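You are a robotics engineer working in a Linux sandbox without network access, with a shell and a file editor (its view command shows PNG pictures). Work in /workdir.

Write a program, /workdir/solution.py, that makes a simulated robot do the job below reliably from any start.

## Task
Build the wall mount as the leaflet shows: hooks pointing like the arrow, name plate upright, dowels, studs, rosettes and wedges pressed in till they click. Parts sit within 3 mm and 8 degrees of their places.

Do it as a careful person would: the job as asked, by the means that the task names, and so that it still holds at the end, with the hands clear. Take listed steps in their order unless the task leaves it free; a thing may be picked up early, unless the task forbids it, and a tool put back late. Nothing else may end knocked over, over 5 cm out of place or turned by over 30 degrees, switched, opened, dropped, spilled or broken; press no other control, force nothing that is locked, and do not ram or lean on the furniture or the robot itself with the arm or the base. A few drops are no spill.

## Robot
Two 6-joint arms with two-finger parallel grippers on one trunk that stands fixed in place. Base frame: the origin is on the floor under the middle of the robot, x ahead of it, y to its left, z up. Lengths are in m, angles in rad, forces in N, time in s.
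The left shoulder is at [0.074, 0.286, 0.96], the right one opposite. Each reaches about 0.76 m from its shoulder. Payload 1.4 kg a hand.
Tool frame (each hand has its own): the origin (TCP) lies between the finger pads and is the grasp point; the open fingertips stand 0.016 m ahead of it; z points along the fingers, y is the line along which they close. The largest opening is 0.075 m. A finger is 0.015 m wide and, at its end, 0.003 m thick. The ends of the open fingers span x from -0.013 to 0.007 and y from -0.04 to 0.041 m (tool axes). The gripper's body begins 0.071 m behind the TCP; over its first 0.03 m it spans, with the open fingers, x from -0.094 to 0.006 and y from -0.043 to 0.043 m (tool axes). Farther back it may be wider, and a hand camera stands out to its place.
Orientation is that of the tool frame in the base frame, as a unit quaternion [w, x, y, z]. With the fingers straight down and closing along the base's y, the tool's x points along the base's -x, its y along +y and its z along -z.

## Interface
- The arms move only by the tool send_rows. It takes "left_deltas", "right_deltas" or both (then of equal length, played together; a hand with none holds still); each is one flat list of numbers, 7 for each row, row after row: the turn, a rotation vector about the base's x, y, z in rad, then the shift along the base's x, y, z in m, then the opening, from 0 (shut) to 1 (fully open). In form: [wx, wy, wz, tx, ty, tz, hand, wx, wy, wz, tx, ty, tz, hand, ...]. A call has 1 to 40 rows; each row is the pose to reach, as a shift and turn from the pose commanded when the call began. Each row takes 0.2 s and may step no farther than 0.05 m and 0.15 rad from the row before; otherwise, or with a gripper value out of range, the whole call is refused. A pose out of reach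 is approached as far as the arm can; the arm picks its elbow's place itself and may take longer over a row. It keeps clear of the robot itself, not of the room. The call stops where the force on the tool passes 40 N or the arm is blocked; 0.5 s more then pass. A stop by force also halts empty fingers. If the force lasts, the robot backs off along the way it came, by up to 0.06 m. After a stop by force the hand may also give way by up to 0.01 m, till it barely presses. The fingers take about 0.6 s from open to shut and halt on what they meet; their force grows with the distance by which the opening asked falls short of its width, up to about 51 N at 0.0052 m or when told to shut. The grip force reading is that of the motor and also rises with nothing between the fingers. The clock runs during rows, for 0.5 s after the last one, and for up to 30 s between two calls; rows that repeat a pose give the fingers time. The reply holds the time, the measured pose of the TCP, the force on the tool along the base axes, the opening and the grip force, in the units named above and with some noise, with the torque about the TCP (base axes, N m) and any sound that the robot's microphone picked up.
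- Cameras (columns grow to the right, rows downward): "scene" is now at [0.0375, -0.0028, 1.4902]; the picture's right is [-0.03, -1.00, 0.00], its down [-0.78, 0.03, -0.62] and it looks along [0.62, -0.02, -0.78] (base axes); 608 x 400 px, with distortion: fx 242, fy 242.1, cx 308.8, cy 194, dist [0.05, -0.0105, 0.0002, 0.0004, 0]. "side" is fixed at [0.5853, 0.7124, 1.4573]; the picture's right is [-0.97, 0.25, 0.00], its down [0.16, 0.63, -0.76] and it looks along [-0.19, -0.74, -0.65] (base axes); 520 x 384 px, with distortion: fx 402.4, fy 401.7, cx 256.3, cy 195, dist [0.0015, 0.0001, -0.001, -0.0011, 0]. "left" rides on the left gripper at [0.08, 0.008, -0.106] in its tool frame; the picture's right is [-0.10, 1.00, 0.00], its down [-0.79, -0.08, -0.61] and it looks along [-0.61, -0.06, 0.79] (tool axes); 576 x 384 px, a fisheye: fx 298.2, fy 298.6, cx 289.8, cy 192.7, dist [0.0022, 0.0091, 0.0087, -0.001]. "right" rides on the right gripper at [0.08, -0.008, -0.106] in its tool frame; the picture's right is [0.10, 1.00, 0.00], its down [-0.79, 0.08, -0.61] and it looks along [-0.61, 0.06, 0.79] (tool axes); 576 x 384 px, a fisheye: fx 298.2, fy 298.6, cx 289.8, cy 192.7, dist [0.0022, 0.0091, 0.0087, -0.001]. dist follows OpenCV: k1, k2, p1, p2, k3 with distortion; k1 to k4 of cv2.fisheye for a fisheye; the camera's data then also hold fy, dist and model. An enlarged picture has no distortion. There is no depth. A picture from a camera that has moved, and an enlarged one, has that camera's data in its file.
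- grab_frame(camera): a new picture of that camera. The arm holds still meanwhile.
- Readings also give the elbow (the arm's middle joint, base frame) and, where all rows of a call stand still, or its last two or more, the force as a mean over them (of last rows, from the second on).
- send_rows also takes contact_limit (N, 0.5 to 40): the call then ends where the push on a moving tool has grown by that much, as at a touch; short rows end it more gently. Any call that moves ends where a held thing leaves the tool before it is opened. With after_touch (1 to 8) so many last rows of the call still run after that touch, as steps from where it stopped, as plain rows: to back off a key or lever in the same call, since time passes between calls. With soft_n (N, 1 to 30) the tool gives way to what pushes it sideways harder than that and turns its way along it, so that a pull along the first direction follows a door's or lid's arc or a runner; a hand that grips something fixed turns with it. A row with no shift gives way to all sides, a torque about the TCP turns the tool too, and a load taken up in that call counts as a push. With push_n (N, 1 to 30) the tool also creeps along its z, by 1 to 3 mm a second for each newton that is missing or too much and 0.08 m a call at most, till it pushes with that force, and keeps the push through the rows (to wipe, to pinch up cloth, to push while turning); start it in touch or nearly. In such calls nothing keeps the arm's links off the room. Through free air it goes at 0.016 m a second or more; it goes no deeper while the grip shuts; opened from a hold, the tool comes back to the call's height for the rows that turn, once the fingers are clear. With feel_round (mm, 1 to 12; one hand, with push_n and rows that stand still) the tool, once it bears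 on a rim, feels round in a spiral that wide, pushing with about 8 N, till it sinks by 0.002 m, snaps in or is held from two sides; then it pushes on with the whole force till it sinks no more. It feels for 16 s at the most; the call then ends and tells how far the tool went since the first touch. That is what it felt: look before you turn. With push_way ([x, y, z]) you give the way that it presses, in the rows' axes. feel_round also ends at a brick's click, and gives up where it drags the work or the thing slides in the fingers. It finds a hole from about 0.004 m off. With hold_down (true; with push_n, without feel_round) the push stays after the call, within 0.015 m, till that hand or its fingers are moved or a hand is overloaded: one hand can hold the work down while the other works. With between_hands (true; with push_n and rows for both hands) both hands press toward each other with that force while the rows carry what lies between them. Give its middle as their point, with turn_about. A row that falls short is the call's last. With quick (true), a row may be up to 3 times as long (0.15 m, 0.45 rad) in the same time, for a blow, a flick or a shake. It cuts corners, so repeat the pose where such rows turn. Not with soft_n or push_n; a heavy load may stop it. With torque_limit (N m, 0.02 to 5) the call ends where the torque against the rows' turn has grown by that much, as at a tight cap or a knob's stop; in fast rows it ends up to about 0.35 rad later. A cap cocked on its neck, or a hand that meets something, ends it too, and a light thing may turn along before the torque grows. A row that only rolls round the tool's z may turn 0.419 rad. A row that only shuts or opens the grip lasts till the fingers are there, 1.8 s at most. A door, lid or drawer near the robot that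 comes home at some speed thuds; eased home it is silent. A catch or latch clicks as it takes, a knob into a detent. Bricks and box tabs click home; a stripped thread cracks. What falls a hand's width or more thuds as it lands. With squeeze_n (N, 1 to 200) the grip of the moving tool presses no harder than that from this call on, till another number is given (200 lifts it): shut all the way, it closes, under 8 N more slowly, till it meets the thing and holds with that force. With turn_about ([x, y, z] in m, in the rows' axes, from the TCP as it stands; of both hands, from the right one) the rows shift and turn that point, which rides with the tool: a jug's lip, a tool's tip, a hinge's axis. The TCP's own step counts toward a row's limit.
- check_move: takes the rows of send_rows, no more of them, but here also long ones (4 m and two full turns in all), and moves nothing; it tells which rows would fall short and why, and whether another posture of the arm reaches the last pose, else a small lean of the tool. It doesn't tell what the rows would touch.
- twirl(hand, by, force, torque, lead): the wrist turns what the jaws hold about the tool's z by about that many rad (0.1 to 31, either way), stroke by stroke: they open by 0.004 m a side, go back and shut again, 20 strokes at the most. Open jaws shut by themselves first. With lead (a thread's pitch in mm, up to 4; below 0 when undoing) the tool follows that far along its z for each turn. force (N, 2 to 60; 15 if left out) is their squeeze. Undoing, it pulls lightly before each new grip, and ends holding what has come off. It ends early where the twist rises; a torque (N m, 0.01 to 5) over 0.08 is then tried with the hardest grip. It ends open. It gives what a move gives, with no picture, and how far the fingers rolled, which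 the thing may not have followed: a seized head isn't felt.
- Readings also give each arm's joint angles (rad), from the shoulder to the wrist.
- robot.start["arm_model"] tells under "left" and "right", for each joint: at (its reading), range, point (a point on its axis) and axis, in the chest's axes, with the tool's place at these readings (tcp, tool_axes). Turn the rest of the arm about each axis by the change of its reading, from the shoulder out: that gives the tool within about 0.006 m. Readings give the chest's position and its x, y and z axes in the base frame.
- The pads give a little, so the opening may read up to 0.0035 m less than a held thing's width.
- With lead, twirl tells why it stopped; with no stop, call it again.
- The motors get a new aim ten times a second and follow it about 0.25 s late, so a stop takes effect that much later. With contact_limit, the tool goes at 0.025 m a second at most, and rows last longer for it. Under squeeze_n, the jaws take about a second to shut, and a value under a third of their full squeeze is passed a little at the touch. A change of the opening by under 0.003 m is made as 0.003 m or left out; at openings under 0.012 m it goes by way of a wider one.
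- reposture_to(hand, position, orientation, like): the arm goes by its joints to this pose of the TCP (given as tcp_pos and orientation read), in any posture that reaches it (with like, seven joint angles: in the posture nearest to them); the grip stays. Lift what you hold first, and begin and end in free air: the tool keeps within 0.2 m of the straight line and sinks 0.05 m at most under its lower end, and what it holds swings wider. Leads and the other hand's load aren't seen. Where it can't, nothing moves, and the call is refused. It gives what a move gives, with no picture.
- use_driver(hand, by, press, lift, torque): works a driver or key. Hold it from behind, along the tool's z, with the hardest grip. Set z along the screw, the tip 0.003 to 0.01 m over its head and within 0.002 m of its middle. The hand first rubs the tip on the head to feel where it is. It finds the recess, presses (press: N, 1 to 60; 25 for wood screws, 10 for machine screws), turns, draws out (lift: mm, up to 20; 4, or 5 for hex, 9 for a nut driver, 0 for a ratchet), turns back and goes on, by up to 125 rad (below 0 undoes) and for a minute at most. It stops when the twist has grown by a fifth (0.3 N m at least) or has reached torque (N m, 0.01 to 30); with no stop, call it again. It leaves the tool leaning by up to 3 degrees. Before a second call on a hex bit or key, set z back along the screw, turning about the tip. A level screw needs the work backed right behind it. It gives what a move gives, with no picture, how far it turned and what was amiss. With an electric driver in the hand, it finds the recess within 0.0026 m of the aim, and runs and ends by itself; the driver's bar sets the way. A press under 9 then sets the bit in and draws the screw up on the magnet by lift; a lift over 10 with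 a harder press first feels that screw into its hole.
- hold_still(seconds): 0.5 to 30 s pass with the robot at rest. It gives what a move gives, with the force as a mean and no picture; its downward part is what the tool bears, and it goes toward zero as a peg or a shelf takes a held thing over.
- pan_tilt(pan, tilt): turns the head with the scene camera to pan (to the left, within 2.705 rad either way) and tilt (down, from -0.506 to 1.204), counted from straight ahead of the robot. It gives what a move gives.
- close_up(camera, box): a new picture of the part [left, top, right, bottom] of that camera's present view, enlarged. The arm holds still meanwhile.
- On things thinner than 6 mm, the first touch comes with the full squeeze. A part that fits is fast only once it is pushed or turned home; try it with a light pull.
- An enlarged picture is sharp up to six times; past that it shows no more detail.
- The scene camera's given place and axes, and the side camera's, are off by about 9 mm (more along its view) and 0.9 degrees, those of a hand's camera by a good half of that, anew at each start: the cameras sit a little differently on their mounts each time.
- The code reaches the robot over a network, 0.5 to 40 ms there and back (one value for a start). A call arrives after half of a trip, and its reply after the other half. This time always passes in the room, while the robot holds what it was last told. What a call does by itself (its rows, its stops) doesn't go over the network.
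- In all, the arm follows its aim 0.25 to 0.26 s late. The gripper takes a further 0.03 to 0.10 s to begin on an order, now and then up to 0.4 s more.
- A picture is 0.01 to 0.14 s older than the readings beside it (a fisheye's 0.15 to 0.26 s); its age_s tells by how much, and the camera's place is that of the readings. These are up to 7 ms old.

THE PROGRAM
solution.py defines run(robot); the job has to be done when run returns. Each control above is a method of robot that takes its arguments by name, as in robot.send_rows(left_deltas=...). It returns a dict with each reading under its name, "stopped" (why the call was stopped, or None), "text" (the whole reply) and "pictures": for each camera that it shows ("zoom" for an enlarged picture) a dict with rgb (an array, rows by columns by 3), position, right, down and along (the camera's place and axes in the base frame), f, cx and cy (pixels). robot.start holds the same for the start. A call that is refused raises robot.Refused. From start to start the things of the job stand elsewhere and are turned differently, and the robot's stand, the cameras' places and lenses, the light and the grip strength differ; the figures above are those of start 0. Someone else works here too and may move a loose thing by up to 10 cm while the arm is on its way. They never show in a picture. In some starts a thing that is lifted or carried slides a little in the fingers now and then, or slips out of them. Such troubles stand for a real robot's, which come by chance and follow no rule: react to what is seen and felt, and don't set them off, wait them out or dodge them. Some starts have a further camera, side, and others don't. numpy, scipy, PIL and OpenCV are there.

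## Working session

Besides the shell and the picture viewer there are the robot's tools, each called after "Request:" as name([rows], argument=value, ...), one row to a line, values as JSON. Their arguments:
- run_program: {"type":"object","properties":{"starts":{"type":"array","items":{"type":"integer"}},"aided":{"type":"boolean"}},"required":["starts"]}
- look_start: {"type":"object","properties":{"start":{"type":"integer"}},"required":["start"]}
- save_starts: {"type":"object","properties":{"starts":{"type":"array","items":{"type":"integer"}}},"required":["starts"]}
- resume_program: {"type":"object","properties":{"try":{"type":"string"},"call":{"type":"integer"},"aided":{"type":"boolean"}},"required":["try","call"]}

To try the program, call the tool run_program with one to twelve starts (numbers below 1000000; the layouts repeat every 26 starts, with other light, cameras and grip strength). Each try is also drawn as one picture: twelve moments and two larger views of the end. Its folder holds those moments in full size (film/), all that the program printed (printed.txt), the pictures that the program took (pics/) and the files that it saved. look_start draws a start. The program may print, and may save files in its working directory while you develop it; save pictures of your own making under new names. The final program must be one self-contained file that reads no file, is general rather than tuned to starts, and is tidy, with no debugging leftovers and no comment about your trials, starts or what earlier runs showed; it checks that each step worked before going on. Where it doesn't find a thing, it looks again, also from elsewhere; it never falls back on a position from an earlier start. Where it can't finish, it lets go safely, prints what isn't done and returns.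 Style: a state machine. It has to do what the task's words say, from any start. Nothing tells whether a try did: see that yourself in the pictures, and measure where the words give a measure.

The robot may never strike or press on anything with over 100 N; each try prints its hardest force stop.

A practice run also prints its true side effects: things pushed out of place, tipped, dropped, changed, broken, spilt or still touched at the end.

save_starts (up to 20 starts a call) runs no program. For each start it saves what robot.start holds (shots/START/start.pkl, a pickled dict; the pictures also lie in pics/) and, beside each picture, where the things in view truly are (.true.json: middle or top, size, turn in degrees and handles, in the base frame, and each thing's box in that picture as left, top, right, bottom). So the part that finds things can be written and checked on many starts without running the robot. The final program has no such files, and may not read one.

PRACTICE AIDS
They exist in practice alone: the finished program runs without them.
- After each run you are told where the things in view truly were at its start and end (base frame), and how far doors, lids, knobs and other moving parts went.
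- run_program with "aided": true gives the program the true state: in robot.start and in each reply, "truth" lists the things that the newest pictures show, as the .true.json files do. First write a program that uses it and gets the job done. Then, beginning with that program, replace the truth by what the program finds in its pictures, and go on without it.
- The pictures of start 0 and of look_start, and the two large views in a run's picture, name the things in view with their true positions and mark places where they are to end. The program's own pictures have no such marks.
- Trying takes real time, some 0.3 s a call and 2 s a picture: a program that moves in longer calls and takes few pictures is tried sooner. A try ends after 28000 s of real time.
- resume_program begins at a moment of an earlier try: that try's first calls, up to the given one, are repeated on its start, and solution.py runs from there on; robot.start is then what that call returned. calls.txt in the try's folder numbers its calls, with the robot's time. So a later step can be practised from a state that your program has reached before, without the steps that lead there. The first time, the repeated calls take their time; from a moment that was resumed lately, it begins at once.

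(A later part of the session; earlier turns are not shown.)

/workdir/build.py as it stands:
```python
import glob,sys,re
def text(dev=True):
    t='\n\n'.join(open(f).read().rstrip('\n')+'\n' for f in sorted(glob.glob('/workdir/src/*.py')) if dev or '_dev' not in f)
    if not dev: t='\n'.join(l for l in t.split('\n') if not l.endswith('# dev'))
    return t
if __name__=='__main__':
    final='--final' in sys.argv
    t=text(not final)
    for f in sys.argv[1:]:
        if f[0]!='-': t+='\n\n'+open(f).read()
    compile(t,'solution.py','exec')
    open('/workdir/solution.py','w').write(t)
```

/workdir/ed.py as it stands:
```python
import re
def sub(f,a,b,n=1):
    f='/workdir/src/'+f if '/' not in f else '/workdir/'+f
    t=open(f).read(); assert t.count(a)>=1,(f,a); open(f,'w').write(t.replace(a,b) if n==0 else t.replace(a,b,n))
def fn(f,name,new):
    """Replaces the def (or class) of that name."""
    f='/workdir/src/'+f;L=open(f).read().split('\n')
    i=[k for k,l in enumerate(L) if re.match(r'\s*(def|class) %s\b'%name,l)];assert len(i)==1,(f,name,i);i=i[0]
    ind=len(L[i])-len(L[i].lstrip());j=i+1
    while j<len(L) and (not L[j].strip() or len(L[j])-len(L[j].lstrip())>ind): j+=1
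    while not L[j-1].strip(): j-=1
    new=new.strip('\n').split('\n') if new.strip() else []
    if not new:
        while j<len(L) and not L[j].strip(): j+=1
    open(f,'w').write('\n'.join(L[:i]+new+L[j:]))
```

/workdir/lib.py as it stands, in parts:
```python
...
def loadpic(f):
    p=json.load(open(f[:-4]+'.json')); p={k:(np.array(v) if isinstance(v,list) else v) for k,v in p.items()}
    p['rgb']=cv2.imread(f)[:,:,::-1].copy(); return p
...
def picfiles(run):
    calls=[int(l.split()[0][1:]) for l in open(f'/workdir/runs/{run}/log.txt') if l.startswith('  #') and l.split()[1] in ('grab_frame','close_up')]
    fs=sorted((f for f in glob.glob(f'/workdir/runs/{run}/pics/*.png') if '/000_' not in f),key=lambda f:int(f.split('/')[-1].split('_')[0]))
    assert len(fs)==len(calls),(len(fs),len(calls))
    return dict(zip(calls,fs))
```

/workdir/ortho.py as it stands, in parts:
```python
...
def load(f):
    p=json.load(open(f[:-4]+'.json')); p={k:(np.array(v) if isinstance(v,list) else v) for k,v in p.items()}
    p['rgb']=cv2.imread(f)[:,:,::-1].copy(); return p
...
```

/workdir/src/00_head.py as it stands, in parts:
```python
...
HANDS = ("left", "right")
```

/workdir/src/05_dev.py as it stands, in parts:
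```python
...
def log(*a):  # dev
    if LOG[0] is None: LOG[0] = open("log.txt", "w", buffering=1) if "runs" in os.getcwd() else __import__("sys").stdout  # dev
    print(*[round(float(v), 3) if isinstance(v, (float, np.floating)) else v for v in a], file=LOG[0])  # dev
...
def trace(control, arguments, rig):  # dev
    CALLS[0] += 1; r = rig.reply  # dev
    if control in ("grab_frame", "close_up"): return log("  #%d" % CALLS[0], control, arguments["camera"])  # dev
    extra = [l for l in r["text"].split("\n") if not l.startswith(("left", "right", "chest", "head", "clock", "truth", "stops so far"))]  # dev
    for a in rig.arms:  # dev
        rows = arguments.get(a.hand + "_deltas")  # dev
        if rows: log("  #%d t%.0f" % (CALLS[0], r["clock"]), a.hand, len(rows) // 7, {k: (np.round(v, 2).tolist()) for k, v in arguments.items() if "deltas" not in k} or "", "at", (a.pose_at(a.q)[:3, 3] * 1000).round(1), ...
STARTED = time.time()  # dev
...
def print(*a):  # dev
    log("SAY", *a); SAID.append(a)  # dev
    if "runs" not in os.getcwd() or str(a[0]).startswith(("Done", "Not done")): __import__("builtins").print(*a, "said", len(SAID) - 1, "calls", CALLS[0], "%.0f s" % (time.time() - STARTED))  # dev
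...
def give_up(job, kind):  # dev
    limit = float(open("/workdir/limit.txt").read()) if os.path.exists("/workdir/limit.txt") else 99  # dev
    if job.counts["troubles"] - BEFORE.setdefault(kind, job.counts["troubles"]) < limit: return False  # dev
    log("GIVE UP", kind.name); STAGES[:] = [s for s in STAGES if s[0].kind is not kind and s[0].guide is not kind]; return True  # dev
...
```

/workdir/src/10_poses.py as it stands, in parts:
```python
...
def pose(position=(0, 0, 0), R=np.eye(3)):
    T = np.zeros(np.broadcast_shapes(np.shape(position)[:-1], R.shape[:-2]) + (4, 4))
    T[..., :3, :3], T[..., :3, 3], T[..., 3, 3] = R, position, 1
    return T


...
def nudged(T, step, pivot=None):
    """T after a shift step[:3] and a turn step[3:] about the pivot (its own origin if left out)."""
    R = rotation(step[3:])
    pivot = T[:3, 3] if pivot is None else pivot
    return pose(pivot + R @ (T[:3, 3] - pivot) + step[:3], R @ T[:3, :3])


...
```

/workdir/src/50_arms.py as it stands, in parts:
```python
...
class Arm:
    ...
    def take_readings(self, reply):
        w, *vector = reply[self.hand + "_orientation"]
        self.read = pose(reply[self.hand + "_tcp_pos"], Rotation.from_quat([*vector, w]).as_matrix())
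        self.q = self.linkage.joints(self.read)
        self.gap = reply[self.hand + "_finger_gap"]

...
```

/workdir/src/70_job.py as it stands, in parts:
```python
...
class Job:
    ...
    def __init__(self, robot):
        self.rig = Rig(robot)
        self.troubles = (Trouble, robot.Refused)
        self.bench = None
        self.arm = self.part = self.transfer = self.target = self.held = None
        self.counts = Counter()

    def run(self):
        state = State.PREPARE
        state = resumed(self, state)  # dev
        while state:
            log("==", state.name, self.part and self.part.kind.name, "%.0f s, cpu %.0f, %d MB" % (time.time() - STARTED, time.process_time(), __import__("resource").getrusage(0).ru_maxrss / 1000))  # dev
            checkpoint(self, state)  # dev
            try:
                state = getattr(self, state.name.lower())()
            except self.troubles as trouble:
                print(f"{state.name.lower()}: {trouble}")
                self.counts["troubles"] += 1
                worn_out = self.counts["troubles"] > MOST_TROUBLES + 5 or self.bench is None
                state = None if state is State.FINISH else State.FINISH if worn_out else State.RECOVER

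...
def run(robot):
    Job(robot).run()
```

Request:
run_program(starts=[45,41,37,7,14])

```text
start 45: the program crashed; ended at 0 s after 0 calls; force stops 0; side effects: none; picture: runs/013_start45/film.png
truly, at the start (base frame, m): walnut batten middle [0.518, 0.243, 0.758], turned -90.0 degrees; pine hook middle [0.417, 0.416, 0.786], turned -94.0 degrees; pine hook middle [0.383, 0.203, 0.786], turned 19.0 degrees; walnut batten middle [0.518, -0.247, 0.758], turned -90.0 degrees; pine hook middle [0.606, 0.382, 0.786], turned -145.0 degrees; pine hook middle [0.39, 0.263, 0.786], turned 69.0 degrees; name plate middle [0.342, -0.014, 0.755], turned -96.0 degrees; maple dowel middle [0.402, -0.105, 0.768], turned 152.0 degrees; maple dowel middle [0.483, -0.344, 0.768], turned 104.0 degrees; maple dowel middle [0.385, -0.21, 0.768], turned 70.0 degrees; maple dowel middle [0.68, -0.302, 0.757], turned 133.0 degrees; red wedge middle [0.393, -0.38, 0.769], turned -90.0 degrees; red wedge middle [0.463, -0.38, 0.769], turned -90.0 degrees; red wedge middle [0.533, -0.38, 0.769], turned -90.0 degrees; red wedge middle [0.603, -0.38, 0.769], turned -90.0 degrees; brass stud middle [0.42, 0.129, 0.766], turned -100.0 degrees
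truly, at the end (base frame, m): walnut batten middle [0.518, 0.243, 0.758], turned -90.0 degrees; pine hook middle [0.417, 0.416, 0.786], turned -94.0 degrees; pine hook middle [0.383, 0.203, 0.786], turned 19.0 degrees; walnut batten middle [0.518, -0.247, 0.758], turned -90.0 degrees; pine hook middle [0.606, 0.382, 0.786], turned -145.0 degrees; pine hook middle [0.39, 0.263, 0.786], turned 69.0 degrees; name plate middle [0.342, -0.014, 0.755], turned -96.0 degrees; maple dowel middle [0.402, -0.105, 0.768], turned 152.0 degrees; maple dowel middle [0.483, -0.344, 0.768], turned 104.0 degrees; maple dowel middle [0.385, -0.21, 0.768], turned 70.0 degrees; maple dowel middle [0.68, -0.302, 0.757], turned 133.0 degrees; red wedge middle [0.393, -0.38, 0.769], turned -90.0 degrees; red wedge middle [0.463, -0.38, 0.769], turned -90.0 degrees; red wedge middle [0.533, -0.38, 0.769], turned -90.0 degrees; red wedge middle [0.603, -0.38, 0.769], turned -90.0 degrees; brass stud middle [0.42, 0.129, 0.766], turned -100.0 degrees
Traceback (most recent call last):
  File "solution.py", line 2490, in run
    Job(robot).run()
    ~~~~~~~~~~~~~~^^
  File "solution.py", line 2093, in run
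    log("==", state.name, self.part and self.part.kind.name, "%.0f s, cpu %.0f, %d MB" % (time.time() - STARTED, time.process_time(), __import__("resource").getrusage(0).ru_maxrss / 1000))  # dev
    ~~~^^^^^^^^^^^^^^^^^^^^^^^^^^^^^^^^^^^^^^^^^^^^^^^^^^^^^^^^^^^^^^^^^^^^^^^^^^^^^^^^^^^^^^^^^^^^^^^^^^^^^^^^^^^^^^^^^^^^^^^^^^^^^^^^^^^^^^^^^^^^^^^^^^^^^^^^^^^^^^^^^^^^^^^^^^^^^^^^^^^^^
  File "solution.py", line 25, in log
    print(*[round(float(v), 3) if isinstance(v, (float, np.floating)) else v for v in a], file=LOG[0])  # dev
    ~~~~~^^^^^^^^^^^^^^^^^^^^^^^^^^^^^^^^^^^^^^^^^^^^^^^^^^^^^^^^^^^^^^^^^^^^^^^^^^^^^^^^^^^^^^^^^^^^^
TypeError: print() got an unexpected keyword argument 'file'

start 41: the program crashed; ended at 0 s after 0 calls; force stops 0; side effects: none; picture: runs/013_start41/film.png
truly, at the start (base frame, m): walnut batten middle [0.468, 0.243, 0.758], turned -90.0 degrees; pine hook middle [0.606, 0.344, 0.786], turned -162.0 degrees; pine hook middle [0.394, 0.409, 0.786], turned 92.0 degrees; walnut batten middle [0.468, -0.247, 0.758], turned -90.0 degrees; pine hook middle [0.336, 0.213, 0.786], turned -118.0 degrees; pine hook middle [0.438, 0.339, 0.786], turned 16.0 degrees; name plate middle [0.332, 0.045, 0.755], turned -174.0 degrees; maple dowel middle [0.279, -0.233, 0.757], turned -40.0 degrees; maple dowel middle [0.337, -0.123, 0.768], turned 108.0 degrees; maple dowel middle [0.301, -0.408, 0.768], turned 38.0 degrees; maple dowel middle [0.595, -0.258, 0.768], turned 132.0 degrees; red wedge middle [0.343, -0.38, 0.769], turned -90.0 degrees; red wedge middle [0.413, -0.38, 0.769], turned -90.0 degrees; red wedge middle [0.483, -0.38, 0.769], turned -90.0 degrees; red wedge middle [0.553, -0.38, 0.769], turned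 -90.0 degrees; brass stud middle [0.299, 0.167, 0.766], turned -133.0 degrees
truly, at the end (base frame, m): walnut batten middle [0.468, 0.243, 0.758], turned -90.0 degrees; pine hook middle [0.606, 0.344, 0.786], turned -162.0 degrees; pine hook middle [0.394, 0.409, 0.786], turned 92.0 degrees; walnut batten middle [0.468, -0.247, 0.758], turned -90.0 degrees; pine hook middle [0.336, 0.213, 0.786], turned -118.0 degrees; pine hook middle [0.438, 0.339, 0.786], turned 16.0 degrees; name plate middle [0.332, 0.045, 0.755], turned -174.0 degrees; maple dowel middle [0.279, -0.233, 0.757], turned -40.0 degrees; maple dowel middle [0.337, -0.123, 0.768], turned 108.0 degrees; maple dowel middle [0.301, -0.408, 0.768], turned 38.0 degrees; maple dowel middle [0.595, -0.258, 0.768], turned 132.0 degrees; red wedge middle [0.343, -0.38, 0.769], turned -90.0 degrees; red wedge middle [0.413, -0.38, 0.769], turned -90.0 degrees; red wedge middle [0.483, -0.38, 0.769], turned -90.0 degrees; red wedge middle [0.553, -0.38, 0.769], turned -90.0 degrees; brass stud middle [0.299, 0.167, 0.766], turned -133.0 degrees
Traceback (most recent call last):
  File "solution.py", line 2490, in run
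    Job(robot).run()
    ~~~~~~~~~~~~~~^^
  File "solution.py", line 2093, in run
    log("==", state.name, self.part and self.part.kind.name, "%.0f s, cpu %.0f, %d MB" % (time.time() - STARTED, time.process_time(), __import__("resource").getrusage(0).ru_maxrss / 1000))  # dev
    ~~~^^^^^^^^^^^^^^^^^^^^^^^^^^^^^^^^^^^^^^^^^^^^^^^^^^^^^^^^^^^^^^^^^^^^^^^^^^^^^^^^^^^^^^^^^^^^^^^^^^^^^^^^^^^^^^^^^^^^^^^^^^^^^^^^^^^^^^^^^^^^^^^^^^^^^^^^^^^^^^^^^^^^^^^^^^^^^^^^^^^^^
  File "solution.py", line 25, in log
    print(*[round(float(v), 3) if isinstance(v, (float, np.floating)) else v for v in a], file=LOG[0])  # dev
    ~~~~~^^^^^^^^^^^^^^^^^^^^^^^^^^^^^^^^^^^^^^^^^^^^^^^^^^^^^^^^^^^^^^^^^^^^^^^^^^^^^^^^^^^^^^^^^^^^^
TypeError: print() got an unexpected keyword argument 'file'

start 37: the program crashed; ended at 0 s after 0 calls; force stops 0; side effects: none; picture: runs/013_start37/film.png
truly, at the start (base frame, m): walnut batten middle [0.518, 0.193, 0.758], turned -90.0 degrees; pine hook middle [0.415, 0.14, 0.786], turned -178.0 degrees; pine hook middle [0.509, 0.286, 0.786], turned 5.0 degrees; walnut batten middle [0.518, -0.297, 0.758], turned -90.0 degrees; pine hook middle [0.603, 0.328, 0.786], turned -70.0 degrees; pine hook middle [0.377, 0.243, 0.786], turned -22.0 degrees; name plate middle [0.36, -0.104, 0.755], turned -154.0 degrees; maple dowel middle [0.34, -0.387, 0.768], turned -166.0 degrees; maple dowel middle [0.378, -0.283, 0.768], turned -44.0 degrees; maple dowel middle [0.634, -0.413, 0.768], turned -27.0 degrees; maple dowel middle [0.642, -0.329, 0.768], turned 5.0 degrees; red wedge middle [0.393, -0.43, 0.769], turned -90.0 degrees; red wedge middle [0.463, -0.43, 0.769], turned -90.0 degrees; red wedge middle [0.533, -0.43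, 0.769], turned -90.0 degrees; red wedge middle [0.603, -0.43, 0.769], turned -90.0 degrees; brass stud middle [0.388, 0.183, 0.766], turned 153.0 degrees
truly, at the end (base frame, m): walnut batten middle [0.518, 0.193, 0.758], turned -90.0 degrees; pine hook middle [0.415, 0.14, 0.786], turned -178.0 degrees; pine hook middle [0.509, 0.286, 0.786], turned 5.0 degrees; walnut batten middle [0.518, -0.297, 0.758], turned -90.0 degrees; pine hook middle [0.603, 0.328, 0.786], turned -70.0 degrees; pine hook middle [0.377, 0.243, 0.786], turned -22.0 degrees; name plate middle [0.36, -0.104, 0.755], turned -154.0 degrees; maple dowel middle [0.34, -0.387, 0.768], turned -166.0 degrees; maple dowel middle [0.378, -0.283, 0.768], turned -44.0 degrees; maple dowel middle [0.634, -0.413, 0.768], turned -27.0 degrees; maple dowel middle [0.642, -0.329, 0.768], turned 5.0 degrees; red wedge middle [0.393, -0.43, 0.769], turned -90.0 degrees; red wedge middle [0.463, -0.43, 0.769], turned -90.0 degrees; red wedge middle [0.533, -0.43, 0.769], turned -90.0 degrees; red wedge middle [0.603, -0.43, 0.769], turned -90.0 degrees; brass stud middle [0.388, 0.183, 0.766], turned 153.0 degrees
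Traceback (most recent call last):
  File "solution.py", line 2490, in run
    Job(robot).run()
    ~~~~~~~~~~~~~~^^
  File "solution.py", line 2093, in run
    log("==", state.name, self.part and self.part.kind.name, "%.0f s, cpu %.0f, %d MB" % (time.time() - STARTED, time.process_time(), __import__("resource").getrusage(0).ru_maxrss / 1000))  # dev
    ~~~^^^^^^^^^^^^^^^^^^^^^^^^^^^^^^^^^^^^^^^^^^^^^^^^^^^^^^^^^^^^^^^^^^^^^^^^^^^^^^^^^^^^^^^^^^^^^^^^^^^^^^^^^^^^^^^^^^^^^^^^^^^^^^^^^^^^^^^^^^^^^^^^^^^^^^^^^^^^^^^^^^^^^^^^^^^^^^^^^^^^^
  File "solution.py", line 25, in log
    print(*[round(float(v), 3) if isinstance(v, (float, np.floating)) else v for v in a], file=LOG[0])  # dev
    ~~~~~^^^^^^^^^^^^^^^^^^^^^^^^^^^^^^^^^^^^^^^^^^^^^^^^^^^^^^^^^^^^^^^^^^^^^^^^^^^^^^^^^^^^^^^^^^^^^
TypeError: print() got an unexpected keyword argument 'file'

start 7: the program crashed; ended at 0 s after 0 calls; force stops 0; side effects: none; picture: runs/013_start7/film.png
truly, at the start (base frame, m): walnut batten middle [0.518, 0.193, 0.758], turned -90.0 degrees; pine hook middle [0.36, 0.366, 0.786], turned 106.0 degrees; pine hook middle [0.645, 0.323, 0.786], turned -14.0 degrees; walnut batten middle [0.518, -0.297, 0.758], turned -90.0 degrees; pine hook middle [0.476, 0.282, 0.786], turned 155.0 degrees; pine hook middle [0.591, 0.311, 0.786], turned -31.0 degrees; name plate middle [0.38, -0.08, 0.755], turned 127.0 degrees; maple dowel middle [0.352, -0.26, 0.768], turned -99.0 degrees; maple dowel middle [0.352, -0.307, 0.768], turned 8.0 degrees; maple dowel middle [0.414, -0.49, 0.746], turned -5.0 degrees; maple dowel middle [0.63, -0.276, 0.768], turned 0.0 degrees; red wedge middle [0.393, -0.43, 0.769], turned -90.0 degrees; red wedge middle [0.463, -0.43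, 0.769], turned -90.0 degrees; red wedge middle [0.533, -0.43, 0.769], turned -90.0 degrees; red wedge middle [0.603, -0.43, 0.769], turned -90.0 degrees; brass stud middle [0.395, 0.182, 0.766], turned -126.0 degrees
truly, at the end (base frame, m): walnut batten middle [0.518, 0.193, 0.758], turned -90.0 degrees; pine hook middle [0.36, 0.366, 0.786], turned 106.0 degrees; pine hook middle [0.645, 0.323, 0.786], turned -14.0 degrees; walnut batten middle [0.518, -0.297, 0.758], turned -90.0 degrees; pine hook middle [0.476, 0.282, 0.786], turned 155.0 degrees; pine hook middle [0.591, 0.311, 0.786], turned -31.0 degrees; name plate middle [0.38, -0.08, 0.755], turned 127.0 degrees; maple dowel middle [0.352, -0.26, 0.768], turned -99.0 degrees; maple dowel middle [0.352, -0.307, 0.768], turned 8.0 degrees; maple dowel middle [0.414, -0.49, 0.746], turned -5.0 degrees; maple dowel middle [0.63, -0.276, 0.768], turned 0.0 degrees; red wedge middle [0.393, -0.43, 0.769], turned -90.0 degrees; red wedge middle [0.463, -0.43, 0.769], turned -90.0 degrees; red wedge middle [0.533, -0.43, 0.769], turned -90.0 degrees; red wedge middle [0.603, -0.43, 0.769], turned -90.0 degrees; brass stud middle [0.395, 0.182, 0.766], turned -126.0 degrees
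Traceback (most recent call last):
  File "solution.py", line 2490, in run
    Job(robot).run()
    ~~~~~~~~~~~~~~^^
  File "solution.py", line 2093, in run
    log("==", state.name, self.part and self.part.kind.name, "%.0f s, cpu %.0f, %d MB" % (time.time() - STARTED, time.process_time(), __import__("resource").getrusage(0).ru_maxrss / 1000))  # dev
    ~~~^^^^^^^^^^^^^^^^^^^^^^^^^^^^^^^^^^^^^^^^^^^^^^^^^^^^^^^^^^^^^^^^^^^^^^^^^^^^^^^^^^^^^^^^^^^^^^^^^^^^^^^^^^^^^^^^^^^^^^^^^^^^^^^^^^^^^^^^^^^^^^^^^^^^^^^^^^^^^^^^^^^^^^^^^^^^^^^^^^^^^
  File "solution.py", line 25, in log
    print(*[round(float(v), 3) if isinstance(v, (float, np.floating)) else v for v in a], file=LOG[0])  # dev
    ~~~~~^^^^^^^^^^^^^^^^^^^^^^^^^^^^^^^^^^^^^^^^^^^^^^^^^^^^^^^^^^^^^^^^^^^^^^^^^^^^^^^^^^^^^^^^^^^^^
TypeError: print() got an unexpected keyword argument 'file'

start 14: the program crashed; ended at 0 s after 0 calls; force stops 0; side effects: none; picture: runs/013_start14/film.png
truly, at the start (base frame, m): walnut batten middle [0.468, 0.293, 0.758], turned -90.0 degrees; pine hook middle [0.457, 0.4, 0.786], turned 138.0 degrees; pine hook middle [0.402, 0.401, 0.786], turned -25.0 degrees; walnut batten middle [0.468, -0.197, 0.758], turned -90.0 degrees; pine hook middle [0.316, 0.342, 0.786], turned -14.0 degrees; pine hook middle [0.332, 0.247, 0.786], turned 76.0 degrees; name plate middle [0.279, -0.033, 0.751], turned 90.0 degrees; maple dowel middle [0.451, -0.243, 0.768], turned -154.0 degrees; maple dowel middle [0.39, -0.243, 0.768], turned -105.0 degrees; maple dowel middle [0.314, -0.337, 0.768], turned -31.0 degrees; maple dowel middle [0.636, -0.225, 0.757], turned -172.0 degrees; red wedge middle [0.343, -0.33, 0.769], turned -90.0 degrees; red wedge middle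 [0.413, -0.33, 0.769], turned -90.0 degrees; red wedge middle [0.483, -0.33, 0.769], turned -90.0 degrees; red wedge middle [0.553, -0.33, 0.769], turned -90.0 degrees; brass stud middle [0.369, 0.057, 0.766], turned -156.0 degrees
truly, at the end (base frame, m): walnut batten middle [0.468, 0.293, 0.758], turned -90.0 degrees; pine hook middle [0.457, 0.4, 0.786], turned 138.0 degrees; pine hook middle [0.402, 0.401, 0.786], turned -25.0 degrees; walnut batten middle [0.468, -0.197, 0.758], turned -90.0 degrees; pine hook middle [0.316, 0.342, 0.786], turned -14.0 degrees; pine hook middle [0.332, 0.247, 0.786], turned 76.0 degrees; name plate middle [0.279, -0.033, 0.751], turned 90.0 degrees; maple dowel middle [0.451, -0.243, 0.768], turned -154.0 degrees; maple dowel middle [0.39, -0.243, 0.768], turned -105.0 degrees; maple dowel middle [0.314, -0.337, 0.768], turned -31.0 degrees; maple dowel middle [0.636, -0.225, 0.757], turned -172.0 degrees; red wedge middle [0.343, -0.33, 0.769], turned -90.0 degrees; red wedge middle [0.413, -0.33, 0.769], turned -90.0 degrees; red wedge middle [0.483, -0.33, 0.769], turned -90.0 degrees; red wedge middle [0.553, -0.33, 0.769], turned -90.0 degrees; brass stud middle [0.369, 0.057, 0.766], turned -156.0 degrees
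Traceback (most recent call last):
  File "solution.py", line 2490, in run
    Job(robot).run()
    ~~~~~~~~~~~~~~^^
  File "solution.py", line 2093, in run
    log("==", state.name, self.part and self.part.kind.name, "%.0f s, cpu %.0f, %d MB" % (time.time() - STARTED, time.process_time(), __import__("resource").getrusage(0).ru_maxrss / 1000))  # dev
    ~~~^^^^^^^^^^^^^^^^^^^^^^^^^^^^^^^^^^^^^^^^^^^^^^^^^^^^^^^^^^^^^^^^^^^^^^^^^^^^^^^^^^^^^^^^^^^^^^^^^^^^^^^^^^^^^^^^^^^^^^^^^^^^^^^^^^^^^^^^^^^^^^^^^^^^^^^^^^^^^^^^^^^^^^^^^^^^^^^^^^^^^
  File "solution.py", line 25, in log
    print(*[round(float(v), 3) if isinstance(v, (float, np.floating)) else v for v in a], file=LOG[0])  # dev
    ~~~~~^^^^^^^^^^^^^^^^^^^^^^^^^^^^^^^^^^^^^^^^^^^^^^^^^^^^^^^^^^^^^^^^^^^^^^^^^^^^^^^^^^^^^^^^^^^^^
TypeError: print() got an unexpected keyword argument 'file'
```

```bash
cd /workdir; python3 - <<'EOF'
import sys; sys.path.insert(0,'/workdir')
from ed import *
sub('05_dev.py',"    print(*[round(float(v), 3)","    __import__('builtins').print(*[round(float(v), 3)")
sub('70_job.py','''        self.bench = None
''','''        self.troubles = Exception  # dev
        self.bench = None
''')
sub('70_job.py','''                self.counts["troubles"] += 1
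                worn_out''','''                if not isinstance(trouble, Trouble): log("CRASH", __import__("traceback").format_exc())  # dev
                self.counts["troubles"] += 1
                worn_out''')
EOF
cat > exp/smoke.py <<'EOF'
# replays the first calls of an earlier run, to catch plain mistakes
from lib import *
import lib,os
RUN=sys.argv[1];files=list(picfiles(RUN).values());S=pickle.load(open(glob.glob('/workdir/shots/*/start.pkl')[0],'rb'))
class R:
    Refused=type('Refused',(Exception,),{});start=S;n=0
    def __init__(s): s.T={h:pose(S[h+'_tcp_pos'],Rotation.from_quat(np.roll(S[h+'_orientation'],-1)).as_matrix()) for h in HANDS};s.g={h:.075 for h in HANDS}
    def reply(s):
        d=dict(text='',stopped=None,clock=0)
        for h in HANDS: d.update({h+'_tcp_pos':s.T[h][:3,3],h+'_orientation':np.roll(Rotation.from_matrix(s.T[h][:3,:3]).as_quat(),1),h+'_finger_gap':s.g[h],h+'_wrist_force':[0,0,0],h+'_grip_force':0})
        return d
    def send_rows(s,**k):
        for h in HANDS:
            if h+'_deltas' in k: r=k[h+'_deltas'][-7:];s.T[h]=nudged(s.T[h],np.r_[r[3:6],r[:3]]);s.g[h]=max(r[6]*.075,.0105)
        return s.reply()
    def pan_tilt(s,**k): return s.reply()
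    def pic(s,name):
        p=loadpic(files[s.n]);s.n+=1
        if s.n>int(sys.argv[2]): raise SystemExit
        return dict(text='',pictures={name:p})
    def grab_frame(s,camera): return s.pic(camera)
    def close_up(s,camera,box): return s.pic('zoom')
run(R())
EOF
python3 build.py; ./py exp/smoke.py 012_start19 29 2>&1 | grep -v "^  #\|lag\|^found\|^    " | cut -c1-150 | tail -12
```

```text
confirm dowel [-153.2079 -208.1583   17.0043] None
confirm dowel [ 142.1373 -300.2477    6.0129] None
confirm dowel [-136.2054 -103.0903   17.003 ] None
confirm plate [-195.8438  -11.942     4.5246] None
confirm stud [-117.8862  131.0234   15.0021] None
confirm hook [-154.7289  205.6053   35.0084] None
confirm batten [-20.0849 245.024    7.2357] None
confirm hook [-148.6432  264.8322   35.0266] None
confirm rosette [-35.6927 335.2591  12.0005] None
confirm hook [ 67.2781 384.7523  35.0288] None
confirm hook [-120.7433  418.6531   35.0382] None
== SURVEY dowel 16 s, cpu 17, 435 MB
```

Request:
run_program(starts=[45,41,37,7,14])

```text
start 45: the program ran to its end; ended at 1127 s after 885 calls; force stops 0; side effects: none; picture: runs/014_start45/film.png
truly, at the start (base frame, m): walnut batten middle [0.518, 0.243, 0.758], turned -90.0 degrees; pine hook middle [0.417, 0.416, 0.786], turned -94.0 degrees; pine hook middle [0.383, 0.203, 0.786], turned 19.0 degrees; walnut batten middle [0.518, -0.247, 0.758], turned -90.0 degrees; pine hook middle [0.606, 0.382, 0.786], turned -145.0 degrees; pine hook middle [0.39, 0.263, 0.786], turned 69.0 degrees; name plate middle [0.342, -0.014, 0.755], turned -96.0 degrees; maple dowel middle [0.402, -0.105, 0.768], turned 152.0 degrees; maple dowel middle [0.483, -0.344, 0.768], turned 104.0 degrees; maple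 dowel middle [0.385, -0.21, 0.768], turned 70.0 degrees; maple dowel middle [0.68, -0.302, 0.757], turned 133.0 degrees; red wedge middle [0.393, -0.38, 0.769], turned -90.0 degrees; red wedge middle [0.463, -0.38, 0.769], turned -90.0 degrees; red wedge middle [0.533, -0.38, 0.769], turned -90.0 degrees; red wedge middle [0.603, -0.38, 0.769], turned -90.0 degrees; brass stud middle [0.42, 0.129, 0.766], turned -100.0 degrees
truly, at the end (base frame, m): walnut batten middle [0.538, 0.073, 0.777], turned -90.0 degrees; pine hook middle [0.591, 0.074, 0.805], turned -90.0 degrees; pine hook middle [0.591, -0.077, 0.805], turned -90.0 degrees; walnut batten middle [0.539, -0.077, 0.777], turned -90.0 degrees; pine hook middle [0.51, -0.077, 0.805], turned -90.0 degrees; pine hook middle [0.51, 0.073, 0.805], turned -90.0 degrees; name plate middle [0.539, -0.002, 0.774], turned -89.0 degrees; maple dowel middle [0.618, 0.073, 0.774], turned 167.0 degrees; maple dowel middle [0.46, 0.073, 0.774], turned 75.0 degrees; maple dowel middle [0.46, -0.077, 0.774], turned 71.0 degrees; maple dowel middle [0.618, -0.077, 0.774], turned 148.0 degrees; red wedge middle [0.485, 0.073, 0.788], turned -90.0 degrees; red wedge middle [0.486, -0.077, 0.788], turned -90.0 degrees; red wedge middle [0.392, -0.381, 0.769], turned -90.0 degrees; red wedge middle [0.568, -0.077, 0.789], turned -90.0 degrees; brass stud middle [0.539, 0.029, 0.775], turned 65.0 degrees
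Not done: 2 x wedge said 5 calls 884 1807 s

start 41: the program ran to its end; ended at 1065 s after 851 calls; force stops 0; side effects: none; picture: runs/014_start41/film.png
truly, at the start (base frame, m): walnut batten middle [0.468, 0.243, 0.758], turned -90.0 degrees; pine hook middle [0.606, 0.344, 0.786], turned -162.0 degrees; pine hook middle [0.394, 0.409, 0.786], turned 92.0 degrees; walnut batten middle [0.468, -0.247, 0.758], turned -90.0 degrees; pine hook middle [0.336, 0.213, 0.786], turned -118.0 degrees; pine hook middle [0.438, 0.339, 0.786], turned 16.0 degrees; name plate middle [0.332, 0.045, 0.755], turned -174.0 degrees; maple dowel middle [0.279, -0.233, 0.757], turned -40.0 degrees; maple dowel middle [0.337, -0.123, 0.768], turned 108.0 degrees; maple dowel middle [0.301, -0.408, 0.768], turned 38.0 degrees; maple dowel middle [0.595, -0.258, 0.768], turned 132.0 degrees; red wedge middle [0.343, -0.38, 0.769], turned -90.0 degrees; red wedge middle [0.413, -0.38, 0.769], turned -90.0 degrees; red wedge middle [0.483, -0.38, 0.769], turned -90.0 degrees; red wedge middle [0.553, -0.38, 0.769], turned -90.0 degrees; brass stud middle [0.299, 0.167, 0.766], turned -133.0 degrees
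truly, at the end (base frame, m): walnut batten middle [0.489, 0.073, 0.777], turned -90.0 degrees; pine hook middle [0.542, -0.077, 0.805], turned -90.0 degrees; pine hook middle [0.46, -0.078, 0.805], turned -90.0 degrees; walnut batten middle [0.489, -0.078, 0.777], turned -90.0 degrees; pine hook middle [0.541, 0.073, 0.805], turned -90.0 degrees; pine hook middle [0.46, 0.073, 0.805], turned -90.0 degrees; name plate middle [0.489, -0.003, 0.774], turned -90.0 degrees; maple dowel middle [0.41, -0.078, 0.774], turned -85.0 degrees; maple dowel middle [0.568, 0.073, 0.774], turned -162.0 degrees; maple dowel middle [0.568, -0.077, 0.774], turned 112.0 degrees; maple dowel middle [0.41, 0.072, 0.774], turned -169.0 degrees; red wedge middle [0.343, -0.38, 0.769], turned -90.0 degrees; red wedge middle [0.435, 0.072, 0.788], turned -89.0 degrees; red wedge middle [0.436, -0.078, 0.788], turned -90.0 degrees; red wedge middle [0.414, -0.379, 0.769], turned -90.0 degrees; brass stud middle [0.489, 0.029, 0.775], turned -133.0 degrees
Not done: 2 x wedge said 4 calls 850 1737 s

start 37: the program ran to its end; ended at 994 s after 789 calls; force stops 0; side effects: none; picture: runs/014_start37/film.png
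truly, at the start (base frame, m): walnut batten middle [0.518, 0.193, 0.758], turned -90.0 degrees; pine hook middle [0.415, 0.14, 0.786], turned -178.0 degrees; pine hook middle [0.509, 0.286, 0.786], turned 5.0 degrees; walnut batten middle [0.518, -0.297, 0.758], turned -90.0 degrees; pine hook middle [0.603, 0.328, 0.786], turned -70.0 degrees; pine hook middle [0.377, 0.243, 0.786], turned -22.0 degrees; name plate middle [0.36, -0.104, 0.755], turned -154.0 degrees; maple dowel middle [0.34, -0.387, 0.768], turned -166.0 degrees; maple dowel middle [0.378, -0.283, 0.768], turned -44.0 degrees; maple dowel middle [0.634, -0.413, 0.768], turned -27.0 degrees; maple dowel middle [0.642, -0.329, 0.768], turned 5.0 degrees; red wedge middle [0.393, -0.43, 0.769], turned -90.0 degrees; red wedge middle [0.463, -0.43, 0.769], turned -90.0 degrees; red wedge middle [0.533, -0.43, 0.769], turned -90.0 degrees; red wedge middle [0.603, -0.43, 0.769], turned -90.0 degrees; brass stud middle [0.388, 0.183, 0.766], turned 153.0 degrees
truly, at the end (base frame, m): walnut batten middle [0.538, 0.023, 0.777], turned -90.0 degrees; pine hook middle [0.591, 0.022, 0.805], turned -90.0 degrees; pine hook middle [0.509, 0.022, 0.805], turned -90.0 degrees; walnut batten middle [0.539, -0.128, 0.777], turned -90.0 degrees; pine hook middle [0.51, -0.128, 0.805], turned -90.0 degrees; pine hook middle [0.591, -0.127, 0.805], turned -90.0 degrees; name plate middle [0.539, -0.052, 0.774], turned -89.0 degrees; maple dowel middle [0.618, -0.127, 0.774], turned -75.0 degrees; maple dowel middle [0.617, 0.023, 0.774], turned -44.0 degrees; maple dowel middle [0.46, -0.128, 0.774], turned -28.0 degrees; maple dowel middle [0.459, 0.022, 0.774], turned -10.0 degrees; red wedge middle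 [0.486, -0.127, 0.788], turned -90.0 degrees; red wedge middle [0.485, 0.023, 0.788], turned -90.0 degrees; red wedge middle [0.533, -0.43, 0.769], turned -90.0 degrees; red wedge middle [0.394, -0.43, 0.769], turned -90.0 degrees; brass stud middle [0.538, -0.021, 0.775], turned 93.0 degrees
Not done: 2 x wedge said 4 calls 788 1654 s

start 7: the program ran to its end; ended at 863 s after 671 calls; force stops 1, the hardest at 40 N; side effects: none; picture: runs/014_start7/film.png
truly, at the start (base frame, m): walnut batten middle [0.518, 0.193, 0.758], turned -90.0 degrees; pine hook middle [0.36, 0.366, 0.786], turned 106.0 degrees; pine hook middle [0.645, 0.323, 0.786], turned -14.0 degrees; walnut batten middle [0.518, -0.297, 0.758], turned -90.0 degrees; pine hook middle [0.476, 0.282, 0.786], turned 155.0 degrees; pine hook middle [0.591, 0.311, 0.786], turned -31.0 degrees; name plate middle [0.38, -0.08, 0.755], turned 127.0 degrees; maple dowel middle [0.352, -0.26, 0.768], turned -99.0 degrees; maple dowel middle [0.352, -0.307, 0.768], turned 8.0 degrees; maple dowel middle [0.414, -0.49, 0.746], turned -5.0 degrees; maple dowel middle [0.63, -0.276, 0.768], turned 0.0 degrees; red wedge middle [0.393, -0.43, 0.769], turned -90.0 degrees; red wedge middle [0.463, -0.43, 0.769], turned -90.0 degrees; red wedge middle [0.533, -0.43, 0.769], turned -90.0 degrees; red wedge middle [0.603, -0.43, 0.769], turned -90.0 degrees; brass stud middle [0.395, 0.182, 0.766], turned -126.0 degrees
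truly, at the end (base frame, m): walnut batten middle [0.539, 0.023, 0.777], turned -90.0 degrees; pine hook middle [0.361, 0.366, 0.786], turned 106.0 degrees; pine hook middle [0.645, 0.323, 0.786], turned -14.0 degrees; walnut batten middle [0.538, -0.128, 0.777], turned -90.0 degrees; pine hook middle [0.476, 0.282, 0.786], turned 155.0 degrees; pine hook middle [0.591, 0.311, 0.786], turned -31.0 degrees; name plate middle [0.539, -0.052, 0.774], turned -90.0 degrees; maple dowel middle [0.618, 0.022, 0.774], turned -55.0 degrees; maple dowel middle [0.459, -0.127, 0.774], turned 8.0 degrees; maple dowel middle [0.414, -0.49, 0.746], turned -5.0 degrees; maple dowel middle [0.617, -0.128, 0.774], turned -30.0 degrees; red wedge middle [0.485, -0.127, 0.788], turned 90.0 degrees; red wedge middle [0.394, -0.057, 0.769], turned -61.0 degrees; red wedge middle [0.533, -0.43, 0.769], turned -90.0 degrees; red wedge middle [0.603, -0.43, 0.769], turned -90.0 degrees; brass stud middle [0.539, -0.021, 0.775], turned 144.0 degrees
Not done: 1 x dowel, 4 x hook, 3 x wedge said 11 calls 670 1397 s

start 14: the program ran to its end; ended at 352 s after 238 calls; force stops 0; side effects: none; picture: runs/014_start14/film.png
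truly, at the start (base frame, m): walnut batten middle [0.468, 0.293, 0.758], turned -90.0 degrees; pine hook middle [0.457, 0.4, 0.786], turned 138.0 degrees; pine hook middle [0.402, 0.401, 0.786], turned -25.0 degrees; walnut batten middle [0.468, -0.197, 0.758], turned -90.0 degrees; pine hook middle [0.316, 0.342, 0.786], turned -14.0 degrees; pine hook middle [0.332, 0.247, 0.786], turned 76.0 degrees; name plate middle [0.279, -0.033, 0.751], turned 90.0 degrees; maple dowel middle [0.451, -0.243, 0.768], turned -154.0 degrees; maple dowel middle [0.39, -0.243, 0.768], turned -105.0 degrees; maple dowel middle [0.314, -0.337, 0.768], turned -31.0 degrees; maple dowel middle [0.636, -0.225, 0.757], turned -172.0 degrees; red wedge middle [0.343, -0.33, 0.769], turned -90.0 degrees; red wedge middle [0.413, -0.33, 0.769], turned -90.0 degrees; red wedge middle [0.483, -0.33, 0.769], turned -90.0 degrees; red wedge middle [0.553, -0.33, 0.769], turned -90.0 degrees; brass stud middle [0.369, 0.057, 0.766], turned -156.0 degrees
truly, at the end (base frame, m): walnut batten middle [0.489, 0.124, 0.777], turned -90.0 degrees; pine hook middle [0.457, 0.4, 0.786], turned 138.0 degrees; pine hook middle [0.402, 0.402, 0.786], turned -25.0 degrees; walnut batten middle [0.489, -0.027, 0.777], turned -90.0 degrees; pine hook middle [0.316, 0.342, 0.786], turned -14.0 degrees; pine hook middle [0.332, 0.247, 0.786], turned 76.0 degrees; name plate middle [0.279, -0.033, 0.751], turned 90.0 degrees; maple dowel middle [0.568, 0.123, 0.774], turned -169.0 degrees; maple dowel middle [0.568, -0.027, 0.773], turned 0.0 degrees; maple dowel middle [0.536, -0.034, 0.789], turned -113.0 degrees; maple dowel middle [0.759, -0.202, 0.746], turned 3.0 degrees; red wedge middle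 [0.343, -0.33, 0.769], turned -90.0 degrees; red wedge middle [0.413, -0.33, 0.769], turned -90.0 degrees; red wedge middle [0.483, -0.33, 0.769], turned -90.0 degrees; red wedge middle [0.553, -0.33, 0.769], turned -90.0 degrees; brass stud middle [0.369, 0.057, 0.766], turned -156.0 degrees
Not done: 2 x dowel, 1 x plate, 2 x stud, 2 x rosette, 4 x hook, 4 x wedge said 4 calls 238 511 s
```

```bash
cd /workdir; for r in 45 41 37 7 14; do echo "--- $r"; W=160 ./lg 014_start$r '/^==/{s=$2" "$3} /^SAY|GIVE|CRASH|BLOCKED|Error|release at/{print NR, s, $0}'; done
```

```text
--- 45
280 ALIGN stud SAY align: the plate does not show in its place
282 RECOVER stud release at [-158.   90.    2.] -20/150 False
443 APPROACH hook SAY The hook is not where it was taken to be.
465 ALIGN hook release at [44.4 75.  19. ] +30/-0 True
516 ENTER hook BLOCKED
520 ALIGN hook release at [-37.6  75.   19. ] +11/-92 True
538 ENTER hook BLOCKED
555 ENTER hook BLOCKED
569 ENTER hook BLOCKED
592 ENTER hook BLOCKED
634 ALIGN hook release at [-37.6 -75.   19. ] +34/0 True
730 ALIGN wedge SAY align: the wedge does not show in the fingers as it should
732 RECOVER wedge release at [-145. -378.    0.] +36/0 False
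767 ALIGN wedge SAY align: the wedge does not show in the fingers as it should
785 CARRY wedge SAY carry: the right hand did not get through: stopped in row 8 (right hand): the held thing left the tool; the commanded pose is now the measur
791 PLAN None GIVE UP wedge
831 FINISH None SAY Not done: 2 x wedge
--- 41
276 APPROACH stud SAY The stud is not where it was taken to be.
374 ENTER rosette BLOCKED
444 ALIGN hook release at [ 44.4 -75.   19. ] +51/-0 True
501 APPROACH hook SAY The hook is not where it was taken to be.
618 ALIGN wedge SAY align: the wedge does not show in the fingers as it should
620 RECOVER wedge release at [-40.412  -9.     22.5  ] -36/150 False
625 ALIGN wedge release at [ -75. -378.    0.] +36/-0 False
655 ALIGN wedge release at [  65. -378.    0.] +53/-0 False
660 ALIGN wedge release at [ -75. -378.    0.] +36/0 False
692 ALIGN wedge release at [  65. -378.    0.] +53/-0 False
697 ALIGN wedge release at [ -75. -378.    0.] +35/0 False
737 ALIGN wedge SAY align: the wedge does not show in the fingers as it should
739 RECOVER wedge release at [ -75. -378.    0.] +35/-0 False
756 PLAN None GIVE UP wedge
796 FINISH None SAY Not done: 2 x wedge
--- 37
301 APPROACH rosette SAY The rosette is not where it was taken to be.
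353 APPROACH rosette SAY The rosette is not where it was taken to be.
449 ALIGN hook release at [ 44.4 -75.   19. ] +39/-0 True
580 ALIGN wedge release at [-53.5  75.   19. ] +49/1 True
585 ALIGN wedge release at [28.5 75.  28. ] +41/2 True
593 ALIGN wedge SAY align: the wedge does not show in the fingers as it should
595 RECOVER wedge release at [-145. -378.    0.] +41/2 False
667 ALIGN wedge SAY align: the wedge does not show in the fingers as it should
669 RECOVER wedge release at [-145. -378.    0.] +41/-0 False
687 PLAN None GIVE UP wedge
727 FINISH None SAY Not done: 2 x wedge
--- 7
130 APPROACH dowel SAY approach: the right hand did not get through: stopped in row 14 (right hand): the force on the tool passed its limit at 40 N (the reading
139 APPROACH dowel SAY approach: the right hand did not get through: stopped in row 13 (right hand): the arm was blocked; the commanded pose is now the measured
148 APPROACH dowel SAY approach: the right hand did not get through: stopped in row 13 (right hand): the arm was blocked; the commanded pose is now the measured
153 PLAN None GIVE UP dowel
352 APPROACH rosette SAY The rosette is not where it was taken to be.
385 ENTER rosette BLOCKED
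399 ENTER rosette BLOCKED
413 ENTER rosette BLOCKED
427 ENTER rosette BLOCKED
437 ALIGN rosette release at [  0. 135.  14.] +59/0 True
442 ALIGN rosette release at [  0. 135.   8.] +50/0 True
458 ENTER rosette BLOCKED
465 ALIGN rosette SAY align: the rosette does not show in the fingers as it should
467 RECOVER rosette release at [-150.    0.    0.] +50/0 False
535 APPROACH hook SAY The hook is not where it was taken to be.
550 APPROACH hook SAY The hook is not where it was taken to be.
564 APPROACH hook SAY The hook is not where it was taken to be.
578 PLAN None GIVE UP hook
631 ALIGN wedge release at [ 28.5 -75.   25. ] -15/-90 True
644 PUSH wedge SAY push: the wedge stops short
646 RECOVER wedge release at [-146.    0.    0.] -16/-60 False
653 ALIGN wedge SAY align: the hand or the wedge met something on the way down
663 APPROACH wedge SAY The wedge is not where it was taken to be.
673 PLAN wedge GIVE UP wedge
701 FINISH None SAY Not done: 1 x dowel, 4 x hook, 3 x wedge
--- 14
45 CARRY dowel SAY carry: the right hand did not get through: stopped in row 10 (right hand): the held thing left the tool; the commanded pose is now the measur
90 CARRY dowel SAY carry: the right hand did not get through: stopped in row 20 (right hand): the held thing left the tool; the commanded pose is now the measur
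200 APPROACH dowel SAY The dowel is not where it was taken to be.
217 PLAN None GIVE UP dowel
279 PLAN None SAY plan: no hand can bring a plate to its place
281 FINISH None SAY Not done: 2 x dowel, 1 x plate, 2 x stud, 2 x rosette, 4 x hook, 4 x wedge
```

```bash
cd /workdir; A=1 W=150 ./lg 014_start37 '/== PLAN/{n++} /^plan.*width (18|7)\.0/{w++} w==1' | grep -v "^tray at\|^guide" | head -75
```

```text
plan right 1.878 width 18.0 ('+45/-0', 7.0, array([-145.1, -378.2,    0. ])) ('+45/-0', 4.5, array([-53.5, -75. ,  19. ])) grip [-12.107   0.     40.0
== APPROACH wedge 1258 s, cpu 100, 438 MB
  #606 t771 right 15  at [-169.1 -378.1  101.6] F [1.5, -0.5, -0.1] gap 33.0/0
refit wedge [0.9 0.2 0.3 | -0.1 -1.3 0.4] 48 0.883 at [-144.2 -377.9    0.3]
  #609 t774 right 8 {'contact_limit': 20} at [-170.5 -376.6   51.4] F [-0.4, -0.1, 0.8] gap 33.0/0
refit wedge [-0.7 -0.0 0.2 | -0.0 0.3 0.1] 48 0.965 at [-144.9 -378.     0.5]
== GRASP wedge 1269 s, cpu 101, 438 MB
  #612 t777 right 9 {'contact_limit': 15} at [-158.4 -377.1   39.8] F [-0.4, 0.3, 0.2] gap 33.0/0
miss [-1.1 1.2 -0.8 | 0.3 0.3 -0.1]
  #614 t780 right 10 {'contact_limit': 15} at [-157.7 -379.6   40.2] F [-0.6, 0.3, 0.4] gap 33.0/0
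miss [0.1 -0.7 -0.3 | 0.2 0.3 0.2]
  #616 t781 right 2  at [-157.3 -379.6   40.2] F [0.2, 0.1, 0.5] gap 16.7/55
held [0.2 0.4 -0.8 | -0.6 0.7 0.1] 0.675 at [-145.2 -378.5    0.9] axis [-0.4 -0.5]
== CARRY wedge 1279 s, cpu 101, 438 MB
  #619 t787 right 24  at [-72.6 -77.1  88.1] F [-0.7, 0.1, 1.0] gap 16.7/55
== ALIGN wedge 1286 s, cpu 102, 438 MB
held [0.4 -0.0 -0.3 | -0.2 0.3 -0.0] 0.741 at [-61.1 -77.3  48.8] axis [0.3 0. ]
miss [-5.8 -1.1 12.8 | -0.0 0.3 0.0]
  #622 t790 right 11 {'contact_limit': 12} at [-66.5 -76.   75.6] F [0.3, 0.5, -0.4] gap 16.7/55
held [0.0 0.0 -0.2 | -0.1 -0.0 -0.1] 0.671 at [-55.6 -75.5  36.2] axis [0.2 0. ]
miss [-0.3 0.7 0.2 | -0.0 0.2 0.0]
== ENTER wedge 1294 s, cpu 102, 438 MB
  #625 t793 right 12 {'contact_limit': 12} at [-66.3 -75.   62.7] F [0.4, 0.0, 0.8] gap 16.7/55
held [0.0 -0.0 0.0 | 0.1 -0.1 -0.0] 0.768 at [-54.6 -75.2  23.4] axis [-0.1 -0. ]
== PUSH wedge 1305 s, cpu 102, 438 MB
  #628 t798 right 15 {'contact_limit': 31} at [-64.2 -76.1  58.8] F [-2.2, 0.8, 1.2] gap 16.7/55 heard: snap
held [0.4 -0.1 -0.4 | 0.1 1.1 -0.0] 0.665 at [-53.4 -75.5  19.3] axis [0.5 0.1]
== RELEASE wedge 1324 s, cpu 103, 438 MB
  #631 t800 right 6  at [-75.3 -74.9  69.4] F [1.1, 0.0, -1.2] gap 26.7/0
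== CHECK wedge 1326 s, cpu 103, 438 MB
refit wedge [-0.2 0.0 0.0 | 0.1 -0.7 -0.2] 46 0.93 at [-53.6 -75.5  19.3]
placed wedge [-0.1 -0.5 0.3 | 0.0 -0.3 0.1] clicked
== SURVEY wedge 1329 s, cpu 103, 438 MB
  #634 t805 right 23  at [-339.1 -418.4  280. ] F [-1.0, -0.5, 0.2] gap 26.7/0
== PLAN None 1337 s, cpu 105, 438 MB
route wedge 2.0 [(np.int64(1), [-54.0, 75.0, 19.0], 1.0)]
```

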